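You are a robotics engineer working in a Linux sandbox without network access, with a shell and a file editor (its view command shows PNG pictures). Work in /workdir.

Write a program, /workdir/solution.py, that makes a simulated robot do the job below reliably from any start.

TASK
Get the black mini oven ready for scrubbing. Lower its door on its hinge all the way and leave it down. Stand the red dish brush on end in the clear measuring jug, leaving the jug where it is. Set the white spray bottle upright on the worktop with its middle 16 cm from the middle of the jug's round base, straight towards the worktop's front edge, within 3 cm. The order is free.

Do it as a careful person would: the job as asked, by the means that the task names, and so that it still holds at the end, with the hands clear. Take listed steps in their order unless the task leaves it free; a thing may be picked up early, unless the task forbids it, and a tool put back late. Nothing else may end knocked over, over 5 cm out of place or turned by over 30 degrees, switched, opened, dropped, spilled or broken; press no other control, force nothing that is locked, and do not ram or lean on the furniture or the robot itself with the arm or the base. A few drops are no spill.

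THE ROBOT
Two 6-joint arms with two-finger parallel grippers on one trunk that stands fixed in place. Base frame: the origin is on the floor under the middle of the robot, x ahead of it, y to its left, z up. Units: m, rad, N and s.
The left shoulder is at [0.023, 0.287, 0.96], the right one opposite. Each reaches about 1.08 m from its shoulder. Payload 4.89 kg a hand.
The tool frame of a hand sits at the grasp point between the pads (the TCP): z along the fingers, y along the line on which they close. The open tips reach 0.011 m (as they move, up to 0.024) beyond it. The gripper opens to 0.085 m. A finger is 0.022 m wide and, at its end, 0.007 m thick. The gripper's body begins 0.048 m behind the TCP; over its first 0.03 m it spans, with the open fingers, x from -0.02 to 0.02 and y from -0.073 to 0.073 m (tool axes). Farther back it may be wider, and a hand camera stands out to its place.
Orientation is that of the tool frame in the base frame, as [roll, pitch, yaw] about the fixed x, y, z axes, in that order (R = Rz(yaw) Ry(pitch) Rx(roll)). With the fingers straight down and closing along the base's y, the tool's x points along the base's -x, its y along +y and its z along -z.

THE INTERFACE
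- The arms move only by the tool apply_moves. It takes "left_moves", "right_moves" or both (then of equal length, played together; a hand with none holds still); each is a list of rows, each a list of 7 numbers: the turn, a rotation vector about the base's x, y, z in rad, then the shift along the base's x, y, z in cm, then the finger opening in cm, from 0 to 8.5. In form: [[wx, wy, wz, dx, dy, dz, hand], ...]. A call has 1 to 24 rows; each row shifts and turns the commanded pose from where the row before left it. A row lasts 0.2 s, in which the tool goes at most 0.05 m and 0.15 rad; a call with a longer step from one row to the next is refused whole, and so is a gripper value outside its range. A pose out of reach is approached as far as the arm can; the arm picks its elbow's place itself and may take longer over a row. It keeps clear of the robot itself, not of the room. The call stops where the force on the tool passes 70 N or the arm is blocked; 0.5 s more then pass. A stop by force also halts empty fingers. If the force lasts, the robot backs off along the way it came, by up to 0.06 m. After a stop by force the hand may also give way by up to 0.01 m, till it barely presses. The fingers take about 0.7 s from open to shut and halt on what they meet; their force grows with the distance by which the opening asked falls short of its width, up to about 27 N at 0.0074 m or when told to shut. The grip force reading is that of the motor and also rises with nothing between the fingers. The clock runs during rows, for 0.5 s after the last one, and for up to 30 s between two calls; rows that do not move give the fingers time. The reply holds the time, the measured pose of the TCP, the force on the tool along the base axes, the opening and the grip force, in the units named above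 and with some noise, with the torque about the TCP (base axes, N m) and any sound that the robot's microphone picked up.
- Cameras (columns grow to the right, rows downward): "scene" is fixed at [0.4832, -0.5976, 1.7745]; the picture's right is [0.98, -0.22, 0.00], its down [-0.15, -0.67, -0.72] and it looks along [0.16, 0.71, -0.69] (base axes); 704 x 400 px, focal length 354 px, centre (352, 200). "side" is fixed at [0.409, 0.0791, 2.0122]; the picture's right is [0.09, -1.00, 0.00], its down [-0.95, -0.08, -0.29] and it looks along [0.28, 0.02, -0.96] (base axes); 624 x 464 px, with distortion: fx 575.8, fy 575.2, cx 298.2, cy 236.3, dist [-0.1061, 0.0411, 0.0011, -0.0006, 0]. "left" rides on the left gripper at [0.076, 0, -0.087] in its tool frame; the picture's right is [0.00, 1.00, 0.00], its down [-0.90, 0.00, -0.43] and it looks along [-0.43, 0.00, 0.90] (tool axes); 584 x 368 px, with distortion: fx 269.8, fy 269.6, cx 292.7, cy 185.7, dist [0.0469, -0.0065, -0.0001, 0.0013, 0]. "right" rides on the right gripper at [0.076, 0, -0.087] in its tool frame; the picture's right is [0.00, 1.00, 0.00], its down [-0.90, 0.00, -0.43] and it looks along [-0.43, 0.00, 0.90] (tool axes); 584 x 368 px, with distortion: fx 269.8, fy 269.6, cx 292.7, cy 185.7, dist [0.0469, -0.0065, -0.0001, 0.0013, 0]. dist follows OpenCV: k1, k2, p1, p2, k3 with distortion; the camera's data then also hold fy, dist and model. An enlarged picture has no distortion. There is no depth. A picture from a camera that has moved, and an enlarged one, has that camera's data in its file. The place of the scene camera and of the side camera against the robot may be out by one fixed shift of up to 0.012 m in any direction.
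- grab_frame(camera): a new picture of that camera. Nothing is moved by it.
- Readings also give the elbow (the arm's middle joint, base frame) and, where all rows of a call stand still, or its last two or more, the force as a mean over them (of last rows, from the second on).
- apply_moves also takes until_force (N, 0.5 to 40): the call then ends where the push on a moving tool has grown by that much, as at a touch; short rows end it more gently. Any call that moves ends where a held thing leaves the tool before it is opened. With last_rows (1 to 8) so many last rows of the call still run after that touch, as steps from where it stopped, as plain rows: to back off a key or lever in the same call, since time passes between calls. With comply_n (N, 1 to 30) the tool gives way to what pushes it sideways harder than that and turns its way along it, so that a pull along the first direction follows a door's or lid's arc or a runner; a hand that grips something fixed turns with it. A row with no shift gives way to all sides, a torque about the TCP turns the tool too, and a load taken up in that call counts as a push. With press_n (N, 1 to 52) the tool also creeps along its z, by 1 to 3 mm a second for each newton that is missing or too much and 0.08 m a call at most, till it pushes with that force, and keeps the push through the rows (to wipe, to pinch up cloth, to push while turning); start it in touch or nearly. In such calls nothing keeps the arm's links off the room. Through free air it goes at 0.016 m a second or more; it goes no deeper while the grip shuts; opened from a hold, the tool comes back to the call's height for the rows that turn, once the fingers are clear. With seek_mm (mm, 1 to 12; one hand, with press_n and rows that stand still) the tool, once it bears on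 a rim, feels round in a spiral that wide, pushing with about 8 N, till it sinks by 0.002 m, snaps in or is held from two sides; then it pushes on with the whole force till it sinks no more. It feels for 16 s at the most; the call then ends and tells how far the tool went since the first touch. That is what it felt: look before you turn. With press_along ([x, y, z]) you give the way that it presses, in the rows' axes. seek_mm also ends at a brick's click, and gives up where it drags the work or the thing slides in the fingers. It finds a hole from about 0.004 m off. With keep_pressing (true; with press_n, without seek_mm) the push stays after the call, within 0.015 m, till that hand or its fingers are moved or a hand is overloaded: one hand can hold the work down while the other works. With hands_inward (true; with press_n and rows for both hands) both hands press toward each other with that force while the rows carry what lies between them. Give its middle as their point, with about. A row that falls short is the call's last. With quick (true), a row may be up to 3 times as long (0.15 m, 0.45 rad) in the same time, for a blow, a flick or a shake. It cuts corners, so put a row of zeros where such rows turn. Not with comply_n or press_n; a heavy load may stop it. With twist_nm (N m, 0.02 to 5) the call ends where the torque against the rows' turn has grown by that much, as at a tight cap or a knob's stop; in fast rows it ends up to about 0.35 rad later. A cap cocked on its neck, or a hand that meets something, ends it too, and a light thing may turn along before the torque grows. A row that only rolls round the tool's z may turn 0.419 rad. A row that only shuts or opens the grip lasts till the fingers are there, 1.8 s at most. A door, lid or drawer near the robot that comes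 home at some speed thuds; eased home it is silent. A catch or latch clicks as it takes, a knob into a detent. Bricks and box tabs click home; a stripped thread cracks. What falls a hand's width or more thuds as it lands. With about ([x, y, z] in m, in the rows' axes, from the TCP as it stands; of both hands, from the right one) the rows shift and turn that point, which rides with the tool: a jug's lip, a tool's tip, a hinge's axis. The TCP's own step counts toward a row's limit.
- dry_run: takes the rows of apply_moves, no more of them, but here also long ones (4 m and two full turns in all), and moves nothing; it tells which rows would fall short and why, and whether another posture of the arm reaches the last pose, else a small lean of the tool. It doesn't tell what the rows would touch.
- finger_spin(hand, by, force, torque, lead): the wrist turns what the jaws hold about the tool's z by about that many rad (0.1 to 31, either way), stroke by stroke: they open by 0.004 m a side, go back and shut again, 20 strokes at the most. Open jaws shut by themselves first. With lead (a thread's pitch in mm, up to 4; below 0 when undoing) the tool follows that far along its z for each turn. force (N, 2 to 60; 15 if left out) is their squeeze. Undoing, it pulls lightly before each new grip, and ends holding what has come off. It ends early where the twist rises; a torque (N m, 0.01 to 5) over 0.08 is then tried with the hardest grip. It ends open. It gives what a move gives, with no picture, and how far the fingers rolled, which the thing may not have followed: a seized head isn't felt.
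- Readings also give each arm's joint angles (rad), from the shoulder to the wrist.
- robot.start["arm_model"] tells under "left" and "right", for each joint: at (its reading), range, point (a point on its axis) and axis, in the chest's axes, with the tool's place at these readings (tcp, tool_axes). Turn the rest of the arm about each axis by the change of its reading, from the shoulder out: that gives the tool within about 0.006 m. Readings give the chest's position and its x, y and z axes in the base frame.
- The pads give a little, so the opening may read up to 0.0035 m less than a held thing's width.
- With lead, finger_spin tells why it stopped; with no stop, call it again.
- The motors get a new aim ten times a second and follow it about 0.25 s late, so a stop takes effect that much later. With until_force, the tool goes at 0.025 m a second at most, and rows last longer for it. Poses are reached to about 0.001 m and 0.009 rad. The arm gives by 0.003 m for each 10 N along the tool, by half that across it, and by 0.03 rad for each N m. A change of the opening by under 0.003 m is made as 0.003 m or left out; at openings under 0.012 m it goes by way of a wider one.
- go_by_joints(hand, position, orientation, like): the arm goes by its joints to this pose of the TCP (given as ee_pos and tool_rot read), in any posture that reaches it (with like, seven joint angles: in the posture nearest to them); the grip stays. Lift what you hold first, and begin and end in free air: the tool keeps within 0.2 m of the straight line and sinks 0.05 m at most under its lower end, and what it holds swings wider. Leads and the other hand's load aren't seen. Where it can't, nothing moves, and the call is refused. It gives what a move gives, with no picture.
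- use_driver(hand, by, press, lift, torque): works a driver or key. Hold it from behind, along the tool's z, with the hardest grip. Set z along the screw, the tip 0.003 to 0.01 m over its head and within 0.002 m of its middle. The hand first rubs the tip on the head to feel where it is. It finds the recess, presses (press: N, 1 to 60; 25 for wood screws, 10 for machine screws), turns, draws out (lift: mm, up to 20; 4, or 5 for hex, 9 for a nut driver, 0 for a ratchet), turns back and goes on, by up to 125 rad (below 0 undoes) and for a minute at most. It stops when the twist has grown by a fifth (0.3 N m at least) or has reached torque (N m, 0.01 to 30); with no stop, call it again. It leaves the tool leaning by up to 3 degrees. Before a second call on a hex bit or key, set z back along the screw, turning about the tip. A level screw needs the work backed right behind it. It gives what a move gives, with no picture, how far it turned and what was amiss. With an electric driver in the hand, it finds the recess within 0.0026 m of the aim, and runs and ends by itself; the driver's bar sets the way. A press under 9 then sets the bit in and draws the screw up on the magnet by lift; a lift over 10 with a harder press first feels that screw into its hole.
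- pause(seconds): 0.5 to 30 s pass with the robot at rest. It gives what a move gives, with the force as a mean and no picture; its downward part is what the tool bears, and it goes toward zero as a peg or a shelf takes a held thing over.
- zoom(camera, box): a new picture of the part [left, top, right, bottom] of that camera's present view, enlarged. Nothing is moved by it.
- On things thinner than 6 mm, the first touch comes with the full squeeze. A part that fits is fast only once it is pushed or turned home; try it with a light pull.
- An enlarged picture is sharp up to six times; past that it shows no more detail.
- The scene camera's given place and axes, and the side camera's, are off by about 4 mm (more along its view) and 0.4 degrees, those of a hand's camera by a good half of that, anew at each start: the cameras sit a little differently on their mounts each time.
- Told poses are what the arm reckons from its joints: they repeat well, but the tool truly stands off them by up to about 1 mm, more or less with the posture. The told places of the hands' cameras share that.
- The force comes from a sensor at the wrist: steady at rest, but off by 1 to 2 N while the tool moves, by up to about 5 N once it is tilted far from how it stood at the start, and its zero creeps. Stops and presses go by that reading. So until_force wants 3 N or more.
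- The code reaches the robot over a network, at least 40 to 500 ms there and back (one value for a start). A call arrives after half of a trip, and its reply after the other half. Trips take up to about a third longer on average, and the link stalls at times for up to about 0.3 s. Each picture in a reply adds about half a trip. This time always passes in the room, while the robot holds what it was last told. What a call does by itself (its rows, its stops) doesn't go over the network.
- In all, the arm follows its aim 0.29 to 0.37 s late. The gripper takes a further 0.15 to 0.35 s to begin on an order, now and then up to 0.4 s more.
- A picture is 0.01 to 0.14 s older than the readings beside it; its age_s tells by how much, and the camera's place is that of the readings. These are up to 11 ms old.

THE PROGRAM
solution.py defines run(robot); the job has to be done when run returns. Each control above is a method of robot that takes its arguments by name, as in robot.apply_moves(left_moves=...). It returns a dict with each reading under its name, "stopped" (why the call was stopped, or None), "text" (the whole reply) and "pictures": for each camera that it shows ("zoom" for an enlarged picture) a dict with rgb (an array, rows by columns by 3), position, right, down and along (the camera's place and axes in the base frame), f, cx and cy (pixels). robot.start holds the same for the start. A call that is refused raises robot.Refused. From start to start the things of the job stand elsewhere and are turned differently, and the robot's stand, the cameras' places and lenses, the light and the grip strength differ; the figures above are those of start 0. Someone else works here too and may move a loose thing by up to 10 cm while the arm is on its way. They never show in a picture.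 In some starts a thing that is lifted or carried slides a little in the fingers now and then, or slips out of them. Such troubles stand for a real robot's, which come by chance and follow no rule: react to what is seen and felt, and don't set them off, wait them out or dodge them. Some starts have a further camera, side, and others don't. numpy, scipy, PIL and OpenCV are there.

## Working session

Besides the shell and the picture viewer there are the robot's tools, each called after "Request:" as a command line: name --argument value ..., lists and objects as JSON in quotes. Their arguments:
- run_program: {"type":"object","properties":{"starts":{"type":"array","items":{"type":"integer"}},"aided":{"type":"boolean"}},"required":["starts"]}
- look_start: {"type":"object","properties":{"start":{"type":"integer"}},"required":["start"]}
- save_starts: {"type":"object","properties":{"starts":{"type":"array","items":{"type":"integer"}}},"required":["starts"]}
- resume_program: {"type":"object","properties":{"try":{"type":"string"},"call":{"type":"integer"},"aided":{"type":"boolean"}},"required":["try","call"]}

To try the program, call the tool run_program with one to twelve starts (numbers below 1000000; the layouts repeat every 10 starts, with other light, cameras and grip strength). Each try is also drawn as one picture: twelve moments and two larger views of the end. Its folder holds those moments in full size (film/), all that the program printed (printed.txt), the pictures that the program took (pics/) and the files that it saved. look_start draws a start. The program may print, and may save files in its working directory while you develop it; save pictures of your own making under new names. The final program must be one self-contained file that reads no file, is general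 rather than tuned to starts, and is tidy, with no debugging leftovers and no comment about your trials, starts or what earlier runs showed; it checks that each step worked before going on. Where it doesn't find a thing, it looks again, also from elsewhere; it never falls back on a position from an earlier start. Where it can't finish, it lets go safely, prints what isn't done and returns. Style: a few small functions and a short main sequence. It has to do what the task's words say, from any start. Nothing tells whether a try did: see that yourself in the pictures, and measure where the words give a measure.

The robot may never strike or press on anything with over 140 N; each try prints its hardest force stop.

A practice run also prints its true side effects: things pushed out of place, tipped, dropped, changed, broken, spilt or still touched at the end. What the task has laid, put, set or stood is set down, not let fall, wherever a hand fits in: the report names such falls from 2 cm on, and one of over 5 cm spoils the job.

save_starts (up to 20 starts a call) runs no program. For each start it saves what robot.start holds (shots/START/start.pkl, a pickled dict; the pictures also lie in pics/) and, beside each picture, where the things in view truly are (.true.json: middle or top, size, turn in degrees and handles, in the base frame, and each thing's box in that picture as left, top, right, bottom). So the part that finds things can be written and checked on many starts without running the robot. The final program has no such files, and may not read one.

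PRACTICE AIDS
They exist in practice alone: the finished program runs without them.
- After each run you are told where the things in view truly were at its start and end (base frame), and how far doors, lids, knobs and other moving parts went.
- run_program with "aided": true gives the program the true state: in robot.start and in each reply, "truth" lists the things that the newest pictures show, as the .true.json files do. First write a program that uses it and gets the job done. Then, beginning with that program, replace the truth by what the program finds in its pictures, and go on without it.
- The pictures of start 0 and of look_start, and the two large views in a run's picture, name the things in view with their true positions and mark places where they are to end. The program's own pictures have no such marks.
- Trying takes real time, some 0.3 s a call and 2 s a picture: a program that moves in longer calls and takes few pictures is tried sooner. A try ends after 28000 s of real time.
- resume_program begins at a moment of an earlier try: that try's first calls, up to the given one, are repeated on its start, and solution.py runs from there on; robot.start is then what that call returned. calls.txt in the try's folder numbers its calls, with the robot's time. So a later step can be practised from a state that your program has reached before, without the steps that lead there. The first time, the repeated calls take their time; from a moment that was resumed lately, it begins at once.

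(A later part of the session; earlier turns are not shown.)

```bash
cd /workdir && cat build.sh && ./build.sh final && wc -l solution.py src/*.py && sed -n 1,420p solution.py
```

```text
#!/bin/sh
cd /workdir/src
case $1 in
 dev) cat a_base.py b_plan.py c_vision.py d_steps.py e_look.py f_job.py dbg.py rec.py > ../solution.py;;
 final) cat a_base.py b_plan.py c_vision.py d_steps.py e_look.py f_job.py | grep -v '^ *log(' > ../solution.py;;
esac
python3 -c "import ast;ast.parse(open('/workdir/solution.py').read())"
  1262 solution.py
   176 src/a_base.py
    76 src/aided.py
   247 src/b_plan.py
   276 src/c_vision.py
   199 src/d_steps.py
     9 src/dbg.py
   160 src/e_look.py
    20 src/exp.py
   225 src/f_job.py
    22 src/rec.py
    16 src/stage1.py
    61 src/stub.py
  2749 total
"""Get the mini oven ready: brush into the jug, bottle in front of the jug, oven door down.

Things are found by matching their shapes against the pictures. Moves are planned against a
model of the kitchen and both arms. Poses are 4 x 4 matrices in the robot's base frame.
"""
from itertools import product

import cv2
import numpy as np
from scipy.spatial.transform import Rotation

X, Y, Z = np.eye(3)
WORKTOP = 0.91


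class Trouble(Exception):
    """A step did not work out."""


# ---------------------------------------------------------------- poses

def shift(offset):
    offset = np.asarray(offset, float)
    pose = np.tile(np.eye(4), offset.shape[:-1] + (1, 1))
    pose[..., :3, 3] = offset
    return pose


def spin(rotvec):
    rotvec = np.asarray(rotvec, float)
    pose = np.tile(np.eye(4), rotvec.shape[:-1] + (1, 1))
    matrices = Rotation.from_rotvec(rotvec.reshape(-1, 3)).as_matrix()
    pose[..., :3, :3] = matrices.reshape(rotvec.shape + (3,))
    return pose


def turn(axis, degrees):
    return spin(np.radians(degrees)[..., None] * axis)


def about(point, change):
    return shift(point) @ change @ shift(-np.asarray(point))


def place(pose):
    return pose[..., :3, 3]


def carry(pose, points):
    """Points given in the frame of a pose, in the base frame."""
    return np.asarray(points) @ np.swapaxes(pose[..., :3, :3], -1, -2) + place(pose)[..., None, :]


def norm(vectors):
    return np.sqrt((vectors * vectors).sum(-1))


def unit(vectors):
    return vectors / (norm(vectors)[..., None] + 1e-12)


def difference(start, end):
    """The turn, as a rotation vector, and the shift from one pose to another."""
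    matrices = end[..., :3, :3] @ np.swapaxes(start[..., :3, :3], -1, -2)
    rotvec = Rotation.from_matrix(matrices.reshape(-1, 3, 3)).as_rotvec()
    return rotvec.reshape(matrices.shape[:-1]), place(end) - place(start)


def between(start, end, shares):
    """Poses at these shares of the straight way; they form the last axis before the matrix."""
    rotvec, step = difference(start, end)
    shares = np.asarray(shares)[..., None]
    poses = spin(shares * rotvec[..., None, :]) @ start[..., None, :, :]
    poses[..., :3, 3] = place(start)[..., None, :] + shares * step[..., None, :]
    return poses


def pointing(heading, dip, roll=0.0):
    """Fingers along a compass heading, dipping below the level, with the camera underneath."""
    return turn(Z, heading) @ turn(Y, 90.0 + dip) @ turn(Z, roll)


def backed(pose, distance):
    return pose @ shift([0, 0, -distance])


def withdrawn(pose, distance):
    """Backed off on the level."""
    return shift(-distance * unit(pose[..., :3, 2] * [1, 1, 0])) @ pose


def raised(pose, height):
    return shift([0, 0, height]) @ pose


def apart(start, end, lever=0.15):
    """How far two poses differ, with the turn counted at the end of a lever."""
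    rotvec, step = difference(start, end)
    return norm(step) + lever * norm(rotvec)


def heading_of(pose):
    return np.degrees(np.arctan2(pose[1, 0], pose[0, 0]))


def grid(*axes):
    """All combinations of the values, one column for each axis."""
    return np.array(list(product(*axes)), float).T


# ---------------------------------------------------------------- shapes

def chain(start, end, radius, count):
    """Balls (x, y, z, radius) in a row."""
    centres = np.linspace(start, end, count, axis=-2)
    return np.concatenate([centres, np.full(centres.shape[:-1] + (1,), radius)], -1)


def ring(centre, spread, radius):
    """Six balls in a level circle."""
    return np.array([[*(centre + spread * axis), radius] for axis in turn(Z, np.arange(0, 360, 60))[:, :3, 0]])


def moved(pose, balls):
    centres = carry(pose, balls[:, :3])
    return np.concatenate([centres, np.broadcast_to(balls[:, 3:], centres.shape[:-1] + (1,))], -1)


# The kitchen's frame lies on the floor under the middle of the door's hinge, x towards the wall.
FRONT_EDGE = -0.23
HINGE = np.array([0.0, 0.0, 0.932])
BAR = np.array([-0.044, 0.0425, 1.148])
DOOR_EDGE = np.array([0.014, 0.0425, 1.15])
DOOR_DOWN = 82.7
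WORKTOP_BOX = ((FRONT_EDGE, -2, 0), (1, 3, WORKTOP))
OVEN_BOX = ((-0.008, -0.217, 0), (0.33, 0.217, 1.178))
KITCHEN_BOXES = [
    OVEN_BOX,
    ((-0.03, -0.21, 0.97), (0, -0.155, 1.13)),       # its dials
    ((-0.255, -2, 0), (1, -0.35, 0.87)),             # drawer handles
    ((0.33, -2, 0), (1, 3, 3)),                      # back wall with its socket
    ((-1, -2, 0), (1, -1.01, 3)),                    # end wall
    ((-0.01, -2, 1.465), (1, 3, 3)),                 # wall cupboards with their handles
    ((0.05, -1.01, 0), (0.33, -0.72, 1.02)),         # fruit bowl
    ((-0.16, 0.27, 0), (0.33, 1, 1.03)),             # mortar and dishes
]
DOOR_BOX = ((-0.008, -0.142, 0.932), (0.014, 0.217, 1.174))
BAR_BOX = ((-0.051, -0.08, 1.14), (0, 0.165, 1.156))
STAND_BOXES = [((-0.2, -0.56, 0), (0.18, 0.56, 0.80)), ((-0.07, -0.03, 0), (0.01, 0.03, 1.7))]

# The brush lies along x with its head ahead and its bristles down; the frame is its middle.
BRUSH_SECTIONS = np.array([
    (-0.125, 0, -0.014, 0.002, 0.002), (-0.121, 0, -0.014, 0.009, 0.005), (-0.1, 0, -0.0125, 0.012, 0.008),
    (-0.07, 0, -0.0105, 0.0125, 0.008), (-0.04, 0, -0.0055, 0.012, 0.008), (0, 0, 0.004, 0.009, 0.007),
    (0.04, 0, 0.0115, 0.008, 0.006), (0.075, 0, 0.012, 0.01, 0.006), (0.088, 0, 0.009, 0.019, 0.007),
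    (0.1, 0, 0.009, 0.021, 0.007), (0.113, 0, 0.009, 0.017, 0.007), (0.12, 0, 0.009, 0.002, 0.002)])
BRUSH = np.vstack([chain((-0.117, 0, -0.012), (-0.06, 0, -0.009), 0.008, 4),
                   chain((-0.04, 0, -0.005), (0.04, 0, 0.011), 0.008, 5), [(0.065, 0, 0.012, 0.007)],
                   ring((0.1, 0, 0.008), 0.013, 0.007), ring((0.1, 0, -0.012), 0.017, 0.008)])
BRUSH_HEAD = np.array([0.100, 0, 0.002])

# The bottle's frame is the middle of its base, with the nozzle towards x.
BOTTLE = np.vstack(
    [chain((-0.024, 0, z), (0.024, 0, z), 0.029, 3) for z in (0.029, 0.068, 0.107)]
    + [chain((-0.042, y, 0.01), (0.042, y, 0.01), 0.01, 3) for y in (-0.016, 0.016)]
    + [chain((-0.011, 0, 0.138), (0.011, 0, 0.138), 0.025, 2),
       chain((0, 0, 0.165), (0, 0, 0.22), 0.018, 3),
       chain((-0.026, 0, 0.252), (0.044, 0, 0.254), 0.019, 4),
       [[0.041, 0, 0.21, 0.012]]])
SPRAYER_BOXES = [((-0.041, -0.015, 0.23), (0.059, 0.015, 0.27)), ((0.033, -0.007, 0.198), (0.047, 0.007, 0.24))]
BOTTLE_GOAL = 0.16
BALLS = {"brush": BRUSH, "bottle": BOTTLE}

# The jug's frame is the middle of its base, with the handle towards x.
JUG_HEIGHT, JUG_BASE_RADIUS, JUG_RIM_RADIUS = 0.145, 0.050, 0.060
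JUG_HANDLE_BOX = ((-0.072, -0.014, 0.03), (0.104, 0.014, JUG_HEIGHT))


# ---------------------------------------------------------------- the arms and the room

UPPER_ARM, FOREARM, WRIST_OFFSET, WRIST_LINK, TOOL_LENGTH = 0.425, 0.392, 0.134, 0.100, 0.242
CARRY_HEIGHTS = {"brush": 0.04, "bottle": 0.018}
FALL_COSTS = {"brush": 12, "bottle": 60}


def gripper_balls(opening):
    half = opening / 2
    tip = 0.023 - 0.012 * (opening / 0.085) ** 3
    elbow = 0.053 + 0.16 * opening
    finger = np.array([
        [0.005, half + 0.005, tip - 0.006, 0.006], [0.004, half + 0.007, tip - 0.021, 0.007],
        [0.004, half + 0.018, tip - 0.050, 0.012], [0.0, half / 2 + 0.012 + elbow / 2, tip - 0.072, 0.013],
        [0.0, elbow, tip - 0.094, 0.013]])
    mirrored = [finger * [x, y, 1, 1] for x, y in product((1, -1), repeat=2)]
    body = [[0, -0.018, -0.072, 0.026], [0, 0.018, -0.072, 0.026], [-0.042, 0, -0.102, 0.024],
            [0.082, 0, -0.100, 0.022], [0.05, 0, -0.118, 0.012]]
    return np.unique(np.vstack(mirrored + [body, chain((0, 0, -0.125), (0, 0, -0.265), 0.044, 5)]) + 0.0, axis=0)


def wrist_axes(base, poses):
    """The wrist's place, the level direction of the arm's plane, and the direction of the wrist link."""
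    wrist = place(poses) - TOOL_LENGTH * poses[..., :3, 2]
    out = wrist - base
    radius = np.maximum(norm(out[..., :2]), WRIST_OFFSET)
    heading = np.arctan2(out[..., 1], out[..., 0]) + np.sign(base[1]) * np.arcsin(WRIST_OFFSET / radius)
    ahead = np.cos(heading)[..., None] * X + np.sin(heading)[..., None] * Y
    return wrist, ahead, np.cross(poses[..., :3, 2], np.cross(Z, ahead))


def wrist_roll(base, poses):
    link = wrist_axes(base, poses)[2]
    return np.arctan2((link * poses[..., :3, 1]).sum(-1), -(link * poses[..., :3, 0]).sum(-1))


def arm_balls(base, poses):
    """Balls round the upper arm and round the rest of the arm, and whether the poses are in reach."""
    wrist, ahead, link = wrist_axes(base, poses)
    bend, link = norm(link), unit(link)
    knee = wrist - WRIST_LINK * link
    far, high = ((knee - base) * ahead).sum(-1), knee[..., 2] - base[2]
    span = np.hypot(far, high)
    cosine = (UPPER_ARM ** 2 + span ** 2 - FOREARM ** 2) / (2 * UPPER_ARM * span)
    lift = np.arctan2(high, far) + np.arccos(np.clip(cosine, -1, 1))
    elbow = base + UPPER_ARM * (np.cos(lift)[..., None] * ahead + np.sin(lift)[..., None] * Z)
    pitch = (np.arctan2(far - UPPER_ARM * np.cos(lift), high - UPPER_ARM * np.sin(lift)) % (2 * np.pi)
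             + np.arctan2(link[..., 2], (link * ahead).sum(-1)))
    reached = ((span > 0.19) & (span < 0.802) & (bend > 0.28) & (pitch > -0.3) & (pitch < 4.65)
               & (abs(wrist_roll(base, poses)) < 3.01))
    aside = np.sign(base[1]) * np.cross(ahead, Z)
    foot = np.broadcast_to(base, aside.shape)
    upper = [chain(foot + 0.14 * aside, elbow + 0.14 * aside, 0.064, 7), chain(foot, foot - 0.08 * Z, 0.07, 2)]
    lower = [chain(elbow, knee - 0.127 * aside, 0.055, 7), chain(knee - 0.15 * aside, knee - 0.06 * aside, 0.046, 2),
             chain(knee - 0.025 * link, knee + 0.04 * link, 0.046, 2)]
    return np.concatenate(upper, -2), np.concatenate(lower, -2), reached


def ball_gap(balls, others):
    """The least gap between two sets of balls."""
    a, b = balls[..., :3], others[..., :3]
    squares = (a * a).sum(-1)[..., None] + (b * b).sum(-1)[..., None, :] - 2 * a @ np.swapaxes(b, -1, -2)
    return (np.sqrt(abs(squares)) - balls[..., 3:] - others[..., None, :, 3]).min((-1, -2))


def box_gap(balls, frame, boxes):
    """The least gap between balls and boxes that are given by two corners in a frame."""
    local = np.moveaxis((balls[..., :3] - place(frame)) @ frame[:3, :3], -1, 0).astype(np.float32, order="C")
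    gap = np.inf
    for low, high in boxes:
        x, y, z = (np.maximum(lo - axis, axis - hi) for lo, hi, axis in zip(low, high, local))
        outside = np.sqrt(np.maximum(x, 0) ** 2 + np.maximum(y, 0) ** 2 + np.maximum(z, 0) ** 2)
        gap = np.minimum(gap, outside + np.minimum(np.maximum(np.maximum(x, y), z), 0))
    return (gap - balls[..., 3]).min(-1)


def jug_gap(balls, jug):
    """The least gap to the jug's wall and handle; only the top of its hollow counts as free."""
    beside = norm(balls[..., :2] - place(jug)[:2]) - JUG_RIM_RADIUS
    above = balls[..., 2] - WORKTOP - JUG_HEIGHT
    wall = np.hypot(beside, above.clip(0))
    body = np.where(beside < 0, np.minimum(wall, np.maximum(beside, above + 0.04)), wall)
    return np.minimum((body - balls[..., 3]).min(-1), box_gap(balls, jug, [JUG_HANDLE_BOX]))


def door_pose(kitchen, angle):
    return kitchen @ about(HINGE, turn(Y, -np.asarray(angle, float)))


class Room:
    """What is known of the kitchen: its pose, the angle of the door and the poses of the things."""

    def __init__(self):
        self.kitchen = None
        self.door = 0.0
        self.things = {}

    def gap(self, balls, ignore=()):
        gap = box_gap(balls, self.kitchen, KITCHEN_BOXES + [WORKTOP_BOX] * ("worktop" not in ignore))
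        if "door" not in ignore:
            gap = np.minimum(gap, box_gap(balls, door_pose(self.kitchen, self.door), [DOOR_BOX, BAR_BOX]))
        for name, pose in self.things.items():
            if name not in ignore:
                found = jug_gap(balls, pose) if name == "jug" else ball_gap(balls, moved(pose, BALLS[name]))
                gap = np.minimum(gap, found)
        return gap

    def local(self, points):
        return (points - place(self.kitchen)) @ self.kitchen[:3, :3]

    def point(self, *local):
        return carry(self.kitchen, [local])[0]


class Hand:
    """One arm: its readings, its straight moves, and routes that keep clear of everything."""

    def __init__(self, robot, side, room):
        self.robot, self.side, self.room = robot, side, room
        self.base = np.add(robot.start["chest position"], robot.start["arm_model"][side]["point"][0])
        self.other = None
        self.opening = 0.085
        self.held = None     # the name of the thing in the hand
        self.grip = None     # its pose in the tool's frame
        self.note(robot.start)

    def note(self, reply):
        rotvec = Rotation.from_euler("xyz", reply[f"{self.side}_tool_rot"]).as_rotvec()
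        self.pose = shift(reply[f"{self.side}_ee_pos"]) @ spin(rotvec)
        self.gap = reply[f"{self.side}_finger_gap"]

    def play(self, rows, **options):
        reply = self.robot.apply_moves(**{f"{self.side}_moves": rows}, **options)
        self.note(reply)
        self.other.note(reply)
        return reply["stopped"]

    def move(self, *poses, step=0.04, **options):
        """Go straight through these poses. Returns why the arm stopped early, or None."""
        rows = []
        for last, pose in zip((self.pose, *poses), poses):
            rotvec, offset = difference(last, pose)
            count = int(np.ceil(max(norm(offset) / step, norm(rotvec) / min(0.14, 5 * step), 1e-6)))
            rows += [[*(rotvec / count).tolist(), *(100 * offset / count).tolist(), 100 * self.opening]] * count
        for first in range(0, len(rows), 24):
            stopped = self.play(rows[first:first + 24], **options)
            if stopped:
                return stopped
        return None

    def reach(self, *poses, **options):
        """Go straight through these poses, which must work."""
        stopped = self.move(*poses, **options)
        if stopped or apart(self.pose, poses[-1]) > 0.015:
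            raise Trouble(f"the {self.side} arm did not get there: {stopped or 'out of reach'}")

    def fingers(self, opening):
        self.opening = opening
        self.play([[0] * 6 + [100 * opening]] * 3)

    def loaded(self):
        return self.held is not None and self.gap > 0.006

    def check_grip(self):
        if self.held and not self.loaded():
            raise Trouble(f"the {self.held} slipped out")

    def balls(self):
        upper, lower, _ = arm_balls(self.base, self.pose)
        return np.vstack([upper, lower, moved(self.pose, gripper_balls(self.gap))])

    def clearance(self, poses, opening, ignore=()):
        """How far the arm stays from everything in these poses; negative where out of reach."""
        upper, lower, reached = arm_balls(self.base, poses)
        gripper = gripper_balls(opening)
        hand = moved(poses, gripper)
        outer = np.concatenate([lower, hand], -2)
        whole = np.concatenate([upper, outer], -2)
        palm = np.concatenate([lower, hand[..., gripper[:, 3] > 0.015, :]], -2)
        gap = np.minimum.reduce([
            self.room.gap(whole, ignore), box_gap(palm, self.room.kitchen, [WORKTOP_BOX]),
            ball_gap(whole, self.other.balls()) - 0.02, box_gap(outer, np.eye(4), STAND_BOXES) - 0.01,
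            ball_gap(hand, upper) - 0.01, ball_gap(hand[..., gripper[:, 3] < 0.03, :], lower[..., :7, :])])
        return np.where(reached, gap, np.minimum(gap, 0) - 0.05)

    def risks(self, poses):
        """The clearance of arm and load in these poses, and a cost for where a load would fall."""
        gaps = self.clearance(poses, max(self.opening, self.gap))
        if not self.held:
            return gaps, 0.0
        load = moved(poses @ self.grip, BALLS[self.held])
        height = (load[..., 2] - load[..., 3]).min(-1) - WORKTOP
        inward = self.room.local(load[..., :3].mean(-2))[..., 0] - FRONT_EDGE
        gaps = np.minimum.reduce([gaps, 0.08 * height / CARRY_HEIGHTS[self.held] - 0.03,
                                  self.room.gap(load, ("worktop",)), ball_gap(load, self.other.balls()) - 0.02])
        return gaps, FALL_COSTS[self.held] * (height - CARRY_HEIGHTS[self.held]).clip(0) + 60 * (0.1 - inward).clip(0)

    def judge(self, ways):
        """The cost and the least clearance of ways that are given by their corner poses."""
        poses = between(ways[:, :-1], ways[:, 1:], np.linspace(0, 1, 16))
        gaps, costs = self.risks(poses)
        for end, gap in ((ways[0, 0], gaps[0, 0, 0]), (ways[0, -1], gaps[0, -1, -1])):
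            gaps = gaps + max(0.012 - gap, 0) * (2 - norm(place(poses) - place(end)) / 0.03).clip(0, 1)
        costs = costs + 1 + 8 * ((0.04 - gaps).clip(0) / 0.03) ** 2
        least = gaps.min((1, 2))
        return (apart(ways[:, :-1], ways[:, 1:]) * costs.mean(-1)).sum(-1) + 100 * (0.01 - least).clip(0), least

    def detours(self, goal):
        """Ways to start a search from: straight, over the top, round the front or a side, rolled either way."""
        offsets = [(0, 0, 0), (0, 0, 0.1), (0, 0, 0.2), (-0.12, 0, 0), (-0.12, 0, 0.14), (0, -0.12, 0.03)]
        if self.held == "bottle":
            offsets += [(0, y, 0) for y in (0.04, 0.08, 0.12, 0.16, -0.2)]
        rolls = (0,) if self.held else (0, -65, 65)
        return np.array([[self.pose, *between(self.pose, goal, [1 / 3, 2 / 3]), goal]] + [
            [self.pose, shift(first) @ self.pose @ turn(Z, roll), shift(second) @ goal @ turn(Z, -roll), goal]
            for first, second, roll in product(offsets, offsets, rolls)])

    def route(self, goal):
        """Corner poses of a short way to the goal that keeps clear and carries a load low."""
        ways = self.detours(goal)
        if self.judge(ways[:1])[1][0] > (0.035 if apart(self.pose, goal) > 0.05 else 0.008):
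            return [goal]
        random = np.random.default_rng(0)
        twist = [0, 0, 0.8] if self.held == "bottle" else [0.4, 0.4, 0.7]
        costs, gaps = self.judge(ways)
        for scale in (1, 1, 0.6, 0.6, 0.4, 0.3, 0.2, 0.1) * 3:
            best = costs.argsort()[:8]
            tries = ways[best[random.integers(8, size=64) * (random.random(64) < 0.6)]]
            noise = scale * random.normal(size=(2, 64, 2, 3)) * random.random((2, 64, 2, 1))
            tries[:, 1:3, :3, :3] = spin(noise[0] * twist)[..., :3, :3] @ tries[:, 1:3, :3, :3]
            tries[:, 1:3, :3, 3] += noise[1] * [0.13, 0.13, 0.09]
            ways, costs, gaps = (np.concatenate([old[best], new]) for old, new in
                                 zip((ways, costs, gaps), (tries, *self.judge(tries))))
            if scale == 0.1 and gaps[costs.argmin()] > 0.009:
                break
        if gaps[costs.argmin()] < 0.005:
            raise Trouble(f"there is no clear way for the {self.side} arm")
        return list(ways[costs.argmin(), 1:])

    def travel(self, goal):
        """Go to a pose by a clear route."""
        for corner in self.route(goal):
```

```bash
cd /workdir && sed -n 420,760p solution.py
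```

```text
        for corner in self.route(goal):
            self.reach(corner)


# ---------------------------------------------------------------- what the things look like

RED, ORANGE, BLUE, LIGHT, RANGE = range(5)


def skin(colour, sections, across, count, around, squareness=2.0):
    """Patches (place, outward area, colour) of a tube; a section is its middle and two half widths."""
    sections = np.array(sections, float)
    run = np.r_[0, norm(np.diff(sections, axis=0)).cumsum()]
    rings = np.array([np.interp(np.linspace(0, run[-1], count + 1), run, column) for column in sections.T]).T
    angles = np.linspace(0, 2 * np.pi, around + 1)
    circle = np.array([np.cos(angles), np.sin(angles)]).T
    circle /= (abs(circle) ** squareness).sum(-1, keepdims=True) ** (1 / squareness)
    mesh = rings[:, None, :3] + (rings[:, None, 3:] * circle) @ np.array(across)
    a, b, c, d = mesh[:-1, :-1], mesh[:-1, 1:], mesh[1:, 1:], mesh[1:, :-1]
    patches = [(a + b + c + d) / 4, np.cross(c - a, d - b) / 2, np.full((count, around, 1), colour)]
    return np.concatenate(patches, -1).reshape(-1, 7)


def edge(start, end, dark, light, count):
    """Probes along a line, at two distances to its right, where it should be dark and light."""
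    return np.linspace(*([*point, *unit(np.subtract(end, start)), dark, light] for point in (start, end)), count)


def rod(start, end, dark, light, count):
    return np.vstack([edge(start, end, dark, light, count), edge(end, start, dark, light, count)])


LABEL = skin(BLUE, [(0, 0, z, 0.0525, 0.029) for z in (0.013, 0.098)], (X, Y), 12, 40, 2.6)
COLLAR = skin(ORANGE, [(0, 0, z, r, r) for z, r in ((0.207, 0.017), (0.225, 0.017), (0.226, 0.01), (0.235, 0.01))], (X, Y), 10, 16)
TRIGGER = skin(ORANGE, [(x, 0, z, 0.004, 0.008) for x, z in ((0.041, 0.2), (0.043, 0.222), (0.033, 0.25))], (X, Y), 9, 8, 4)
NOZZLE = skin(ORANGE, [(x, 0, 0.258, r, r) for x, r in ((0.045, 0.009), (0.058, 0.009), (0.059, 0))], (Y, Z), 6, 12, 5)
SKINS = {"brush": skin(RED, BRUSH_SECTIONS, (Y, Z), 44, 11),
         "bottle": np.vstack([LABEL[LABEL[:, 1] > 0.015], COLLAR, TRIGGER, NOZZLE])}

# Uncoloured parts that hide the skin, a spot that is surely coloured, and the ways of resting, the usual one first.
HIDERS = {"brush": [((0.078, -0.02, -0.02), (0.122, 0.02, 0.002))],
          "bottle": [((-0.041, -0.013, 0.243), (0.044, 0.013, 0.269)), ((-0.041, -0.013, 0.231), (-0.018, 0.013, 0.26)),
                     ((-0.012, -0.012, 0.15), (0.012, 0.012, 0.227))]}
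MARKS = {"brush": (RED, np.array([-0.06, 0, -0.009])), "bottle": (ORANGE, np.array([0, 0, 0.216]))}
ATTITUDES = {"brush": [turn(Y, pitch) @ turn(X, roll) for pitch, roll in (
                 (0, 0), (-5, 138), (-5, -138), (-2, 90), (-2, -90), (33, 0), (33, 180), (66, 0), (66, 110), (70, 180), (66, -110))],
             "bottle": [turn(X, roll) for roll in (0, 88, -88, 72, -72, 55, -55)] + [turn(Y, -85)]}

JUG_SIDES = np.vstack([np.linspace([0, 0, 0.01, 0, 0, way, 0.047, 0.054], [0, 0, 0.135, 0, 0, way, 0.056, 0.063], 14)
                       for way in (1, -1)])
JUG_FOOT = np.array([[0.049 * np.cos(a), 0.049 * np.sin(a), 0.002, -np.sin(a), np.cos(a), 0, -0.003, 0.003]
                     for a in np.radians(np.linspace(110, 250, 14))])
JUG_HANDLE = rod((0.094, 0, 0.05), (0.097, 0, 0.12), 0.003, 0.012, 10)
BAR_OUTLINE = rod(BAR - 0.115 * Y, BAR + 0.115 * Y, 0.011, 0, 14)
DOOR_OUTLINE = np.vstack([edge((0.003, -0.142, 0.99), (0.003, -0.142, 1.165), 0.006, -0.006, 14),
                          edge((0.003, 0.215, 1.165), (0.003, 0.215, 0.99), 0.006, -0.006, 14)])
OVEN_CORNERS = [(0, 0.217, 1.175), (0, 0.217, 0.926), (0, -0.218, 0.926), (0, -0.218, 1.175)]
OVEN_OUTLINE = np.vstack([edge(start, end, -0.005, 0.005, 16) for start, end in zip(OVEN_CORNERS, OVEN_CORNERS[1:])])


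# ---------------------------------------------------------------- matching shapes to pictures

def evidence(rgb):
    """Maps of the evidence, from -1 to 1, for each colour (dark pixels tell little), and of log brightness."""
    r, g, b = np.moveaxis(rgb, -1, 0)
    top = rgb.max(-1)
    strengths = [(r - g - 1.5 * (g - b).clip(0)) / 0.24, np.minimum(r - g, 1.5 * (g - b)) / 0.16,
                 (b - g - 0.5 * (g - r).clip(0)) / 0.09]
    colours = (2 * np.array(strengths) / (top + 0.1) - 2).clip(-1, 1)
    colours = np.where(colours < 0, colours * (top / 0.25 - 0.7).clip(0, 1), colours)
    colours[BLUE] = cv2.morphologyEx(colours[BLUE], cv2.MORPH_CLOSE, np.ones((7, 7)))
    return [*colours, np.log(rgb.mean(-1) + 0.08)]


class Picture:
    """A hand camera's picture, freed of its colour cast and its distortion, and what is known to block its view."""

    def __init__(self, data, kitchen, arms, bottle):
        lens = np.array([[data["f"], 0, data["cx"]], [0, data.get("fy", data["f"]), data["cy"]], [0, 0, 1]])
        self.eye = np.array(data["position"], float)
        self.matrix = lens @ np.array([data["right"], data["down"], data["along"]])
        self.arms = arms
        rgb = cv2.GaussianBlur(np.float32(data["rgb"]), (0, 0), 0.7)
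        paleness = rgb.min(-1)
        white = np.median(rgb[paleness >= np.percentile(paleness, 70)], axis=0)
        distortion = np.array(data.get("dist", [0] * 5), float)
        straight = cv2.initUndistortRectifyMap(lens, distortion, None, lens, paleness.shape[::-1], cv2.CV_32F)
        rgb = cv2.remap(rgb / white, *straight, cv2.INTER_LINEAR, borderMode=cv2.BORDER_REPLICATE)
        rows, columns = np.indices(paleness.shape)
        rays = unit(np.stack([columns, rows, np.ones_like(rows)], -1) @ np.linalg.inv(self.matrix).T)
        self.maps = np.float32([*evidence(rgb), self.ranges(rays, np.vstack([arms, bottle]))])
        if kitchen is not None:
            self.maps[RED][self.below_worktop(rays, kitchen) & (self.maps[RED] > 0)] = 0

    def ranges(self, rays, balls):
        """How far each pixel sees before it comes close to one of these balls."""
        offsets, radii = balls[:, :3] - self.eye, balls[:, 3] + 0.006
        along = rays[2::4, 2::4] @ offsets.T
        hit = along > np.sqrt((norm(offsets) ** 2 - radii ** 2).clip(0))
        coarse = np.where(hit, along - radii - 0.03, 10).min(-1)
        return cv2.resize(coarse, rays.shape[1::-1], interpolation=cv2.INTER_NEAREST)

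    def below_worktop(self, rays, kitchen):
        """The pixels that look past the worktop's edge, where the cupboard fronts are red too."""
        drop = (WORKTOP - 0.03 - self.eye[2]) / np.minimum(rays[..., 2:], -1e-6)
        return (self.eye - place(kitchen) + rays * drop) @ kitchen[:3, 0] < FRONT_EDGE + 0.01

    def shows(self, points):
        return self.read(RANGE, points)[0] > norm(points - self.eye)

    def read(self, kinds, points):
        """The maps' values where these points show, and whether they are in the picture."""
        u, v, depth = np.moveaxis((points - self.eye) @ self.matrix.T, -1, 0)
        columns, rows = ((value / depth.clip(0.01) + 0.5).astype(int) for value in (u, v))
        inside = (depth > 0.01) & (columns > 0) & (columns < self.maps.shape[2]) & (rows > 0) & (rows < self.maps.shape[1])
        return self.maps[kinds, rows * inside, columns * inside] * inside, inside


def refine(score, pose, frame, spread, rounds=7):
    """The best pose near this one. The spread is that of turns (rad) and shifts (m) along a frame's axes."""
    random = np.random.default_rng(0)
    spread = np.array(spread, float)
    middle, scatter = np.zeros(6), np.eye(6)
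    best = middle
    for count in (300,) + (70,) * rounds:
        steps = np.vstack([best, middle, random.multivariate_normal(middle, scatter, count)])
        poses = frame @ shift(steps[:, 3:] * spread[3:]) @ spin(steps[:, :3] * spread[:3]) @ np.linalg.inv(frame) @ pose
        order = (0.004 * (steps[:, spread > 0] ** 2).sum(-1) - score(poses)).argsort()[:10]
        best, middle = steps[order[0]], steps[order[:4]].mean(0)
        scatter = 0.2 * scatter + 0.1 * (steps[order] - middle).T @ (steps[order] - middle)
    return poses[order[0]]


def outline_match(pictures, poses, outline, contrast, limit=np.inf):
    """How well, up to 1, the pictures show an outline in these poses; steps over the limit do not count."""
    points, along = carry(poses, outline[:, :3]), outline[:, 3:6] @ np.swapaxes(poses[..., :3, :3], -1, -2)
    total = 0
    for picture in pictures:
        right = unit(np.cross(points - picture.eye, along))
        (dark, in_dark), (light, in_light) = (picture.read(LIGHT, points + outline[:, [i]] * right) for i in (6, 7))
        step = (light - dark) * (in_dark & in_light & (abs(light - dark) < limit) & picture.shows(points))
        total = total + (step / np.hypot(step, contrast)).mean(-1)
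    return total / len(pictures)


def oven_match(pictures, poses):
    return outline_match(pictures, poses, OVEN_OUTLINE, 0.8) + 0.3 * outline_match(pictures, poses, BAR_OUTLINE, 0.8)


def jug_match(pictures, poses):
    """How well the best three pictures show the jug's faint sides and the near half of its foot at these places."""
    matches = []
    for picture in pictures:
        away = place(poses) - picture.eye
        facing = shift(place(poses)) @ spin(np.arctan2(away[..., 1], away[..., 0])[..., None] * Z)
        matches.append(outline_match([picture], facing, np.vstack([JUG_SIDES, JUG_FOOT]), 0.06, 0.45))
    return np.sort(matches, 0)[-3:].mean(0)


def unhidden(picture, room, name, pose):
    """The patches of a thing that its own parts, the oven, the bottle and the robot leave in sight."""
    patches = SKINS[name]
    points = carry(pose, patches[:, :3])
    towards = unit(picture.eye - points)
    near, far = (chain(points + first * towards, points + last * towards, 0.0, 12) for first, last in ((0.004, 0.05), (0.03, 0.4)))
    balls = picture.arms
    if name != "bottle" and "bottle" in room.things:
        balls = np.vstack([balls, moved(room.things["bottle"], BOTTLE)])
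    offsets = balls[:, :3] - points[:, None]
    ahead = (offsets * towards[:, None]).sum(-1).clip(0, norm(picture.eye - points)[:, None])
    clear = (norm(offsets - ahead[..., None] * towards[:, None]) > balls[:, 3]).all(-1)
    return patches[clear & (box_gap(near, pose, HIDERS[name]) > 0) & (box_gap(far, room.kitchen, [OVEN_BOX]) > 0)]


def colour_match(views, poses):
    """How much of their colours the patches find in these poses, and how much of the pictures they cover."""
    found = covered = 0
    for picture, patches, weight in views:
        towards = (picture.eye - place(poses))[..., None, :] @ poses[..., :3, :3] - patches[:, :3]
        sizes = weight * (towards * patches[:, 3:6]).sum(-1).clip(0) / norm(towards) ** 3
        values, inside = picture.read(patches[:, 6].astype(int), carry(poses, patches[:, :3]))
        found, covered = found + (sizes * values).sum(-1), covered + (sizes * inside).sum(-1)
    return found, covered + 1e-3


def settled(name, poses):
    """The poses lowered or raised until the thing rests on the worktop."""
    balls = moved(poses, BALLS[name])
    return shift((WORKTOP - (balls[..., 2] - balls[..., 3]).min(-1))[..., None] * Z) @ poses


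def fit_thing(pictures, room, name, pose, frame, spread, put=np.asarray):
    """A coloured thing's best pose near a guess, how much of it matches, and how much of it should show."""
    for scale in (1, 0.35):
        views = [(picture, unhidden(picture, room, name, pose), norm(picture.eye - place(frame))) for picture in pictures]
        size = colour_match(views, pose)[1]
        pose = put(refine(lambda poses: colour_match(views, put(poses))[0] / size, pose, frame, scale * np.array(spread)))
    return (pose, *colour_match(views, pose))


def rests_as_usual(pose):
    return pose[2, 2] > 0.9999


def fit_resting(pictures, room, name, pose):
    """Fit a thing on the worktop; one that rests in the usual way can only shift and turn."""
    sway = (0.4 if name == "brush" else 0.12, 0.12, 0.12, 0.006, 0.006, 0.006)
    spread = (0, 0, 0.1, 0.006, 0.006, 0) if rests_as_usual(pose) else sway
    return fit_thing(pictures, room, name, pose, pose @ shift(MARKS[name][1]), spread, lambda poses: settled(name, poses))


def worktop_spots(room, height, step):
    """Points at a height over all of the worktop that the oven and the fruit bowl leave free."""
    xs, ys = grid(np.arange(FRONT_EDGE - 0.05, 0.38, step), np.arange(-1.0, 0.25, step))
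    return carry(room.kitchen, np.stack([xs, ys, 0 * xs + height], -1)[(xs < 0) | (abs(ys + 0.48) < 0.26)])


def search_thing(pictures, room, name):
    """Look all over the worktop for a coloured thing, in each way that it can rest. None if it is not seen."""
    colour, mark = MARKS[name]
    views = [(picture, SKINS[name][::7], 1) for picture in pictures]
    guesses = []
    for attitude in ATTITUDES[name]:
        spots = worktop_spots(room, carry(settled(name, attitude), [mark])[0, 2], 0.008)
        votes = sum(picture.read(colour, spots)[0].clip(0) for picture in pictures)
        spots = spots[np.argsort(-votes)[:min(150, (votes > 0.9).sum() + 1)]]
        for headings in np.arange(0, 360, 6).reshape(2, -1):
            poses = (shift(spots)[:, None] @ turn(Z, headings) @ attitude @ shift(-mark)).reshape(-1, 4, 4)
            found = colour_match(views, poses)[0]
            guesses.append((found.max(), poses[found.argmax()]))
    guesses = [pose for _, pose in guesses[:2] + sorted(guesses[2:], key=lambda guess: -guess[0])[:4]]
    if name in room.things:
        guesses.append(settled(name, room.things[name]))
    fits = [fit_resting(pictures, room, name, pose) for pose in guesses]
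    pose, found, covered = max(fits, key=lambda fit: fit[1] * (1.06 if rests_as_usual(fit[0]) else 1))
    return pose if found > max(0.3 * covered, 0.003) else None


def handle_match(picture, poses):
    """How well a picture shows the jug's handle in these poses; it counts only beside the jug."""
    beside = abs(np.cross(unit((place(poses) - picture.eye) * [1, 1, 0]), poses[:, :3, 0])[:, 2]) > 0.8
    return outline_match([picture], poses, JUG_HANDLE, 0.06, 0.45) * beside


def search_jug(pictures, room):
    """Look all over the worktop for the jug, preferring its last pose. None if it is not seen."""
    last = room.things.get("jug", np.eye(4))

    def score(poses):
        return jug_match(pictures, poses) + 0.2 * (norm(place(poses) - place(last)) < 0.012)

    spots = shift(worktop_spots(room, WORKTOP, 0.006))
    rough = spots[score(spots).argmax()]
    jug = refine(lambda poses: jug_match(pictures, poses), rough, rough, (0, 0, 0, 0.004, 0.004, 0), 3)
    turned = jug @ turn(Z, np.arange(0, 360, 3))
    handles = sum(handle_match(picture, turned) for picture in pictures) + 0.2 * (apart(last, turned, 0.1) < 0.015)
    return turned[handles.argmax()] if score(jug) > 0.55 else None


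def search_oven(pictures):
    """The kitchen's frame, from the oven's dark front and bright bar. None if it is not seen."""
    xs, ys = grid(np.arange(0.5, 1.0, 0.007), np.arange(-0.1, 0.7, 0.007))
    spots = shift(np.stack([xs, ys, 0 * xs], -1))
    rough = spots[oven_match(pictures, spots).argmax()]
    kitchen = refine(lambda poses: oven_match(pictures, poses), rough, rough, (0, 0, 0.01, 0.008, 0.008, 0))
    return kitchen if oven_match(pictures, kitchen) > 0.42 else None


def search_door(pictures, room):
    """The door's angle, from its bar and its edges. None if it is not seen."""
    angles = np.arange(0, 90, 0.5)
    poses = door_pose(room.kitchen, angles)
    matches = sum(outline_match(pictures, poses, outline, 0.8).clip(0) for outline in (DOOR_OUTLINE, BAR_OUTLINE))
    return angles[matches.argmax()] if matches.max() > 0.35 else None


# ---------------------------------------------------------------- choosing grips and goals

BRUSH_OPENING, BOTTLE_OPENING, BAR_OPENING, LOOSE_ON_BAR = 0.05, 0.046, 0.04, 0.018
RELEASE_OPENINGS = {"brush": 0.085, "bottle": 0.06}
APPROACH = 0.09


def choose(gaps, dislike, enough=0.03):
    """Of choices with these clearances, the number of the best one, or None if all are too tight."""
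    pick = (np.minimum(gaps, enough) - dislike - (gaps < 0.005)).argmax()
    return pick if gaps[pick] >= 0.005 else None


def in_jug(room, brush, depth=0.0):
    """Whether the brush stands head down in the jug, at least so far under the rim."""
    if "jug" not in room.things:
        return False
    head = carry(brush, [BRUSH_HEAD])[0] - place(room.things["jug"])
    return norm(head[:2]) < JUG_BASE_RADIUS and head[2] < JUG_HEIGHT - depth and brush[2, 0] < -0.6


def lifts(room, name):
    """The changes of pose that take a thing up until it hangs free; a fallen bottle is first tipped onto its base."""
    pose = room.things[name]
    height = JUG_HEIGHT + 0.03 if in_jug(room, pose) else CARRY_HEIGHTS[name]
    if name == "brush" or rests_as_usual(pose):
        return shift(np.outer([0.5, 1], height * Z))
    turns = np.outer(np.linspace(0.15, 1, 6), unit(np.cross(pose[:3, 2], Z)) * np.arccos(pose[2, 2]))
    arc = settled(name, about(place(pose), spin(turns)) @ pose)
    return np.vstack([arc, raised(arc[-1:], height)]) @ np.linalg.inv(pose)


def grip_gaps(hand, name, grips, opening):
    """The room for closing in on a thing with these tool poses, and for lifting it."""
    poses = [backed(grips, distance) for distance in (0, 0.03, 0.06, APPROACH)]
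    poses += [lift @ grips for lift in lifts(hand.room, name)]
    return hand.clearance(np.stack(poses, 1), opening, (name, "worktop")).min(-1)


def brush_grips(brush, spots, tilts, leans, rolls):
    """Tool poses across the brush's handle, kept off the worktop, and how far they stop short of it."""
    heights = np.interp(spots, BRUSH_SECTIONS[:, 0], BRUSH_SECTIONS[:, 2])
    along = turn(Z, heading_of(brush)) @ spin(np.arcsin(-brush[2, 0]) * Y)
    grips = (shift(carry(brush, spots[:, None] * X + heights[:, None] * Z)) @ along
             @ turn(X, leans) @ pointing(180, 90 + tilts, rolls))
    tips = carry(grips, grid((-0.011, 0.011), (-0.022, 0.022), [0.023]).T)
    short = (WORKTOP + 0.0015 - tips[..., 2].min(-1)).clip(0) / (-grips[:, 2, 2]).clip(0.1)
    return grips @ shift(-short[:, None] * Z), short


def insertions(room, grip):
    """Poses of the brush, held so, over the jug and on its floor, leaning away from the bottle; and their dislike."""
    jug = place(room.things["jug"])
    bottle_side = np.sign(room.local(place(room.things.get("bottle", room.kitchen)))[1] - room.local(jug)[1])
    headings, leans = grid(range(-60, 76, 15), (90, 125, 55))
    axes = turn(Z, heading_of(room.kitchen) - bottle_side * leans)[:, :3, 1]
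    roll = np.degrees(np.arctan2(grip[2, 1], -grip[2, 2]))
    upright = turn(Z, headings + 180) @ turn(Y, 90) @ turn(X, -roll) @ shift(-BRUSH_HEAD)
    floors = shift(jug + 0.029 * Z) @ turn(axes, 10) @ upright
    dislike = 6e-5 * abs(headings - 25 * bottle_side) + 7e-5 * (leans - 55)
    return np.stack([raised(floors, JUG_HEIGHT + 0.025), floors], 1), dislike


def insertion_gaps(hand, grip):
    """Tool poses, clearances and dislikes of the ways into the jug with the brush held so."""
```

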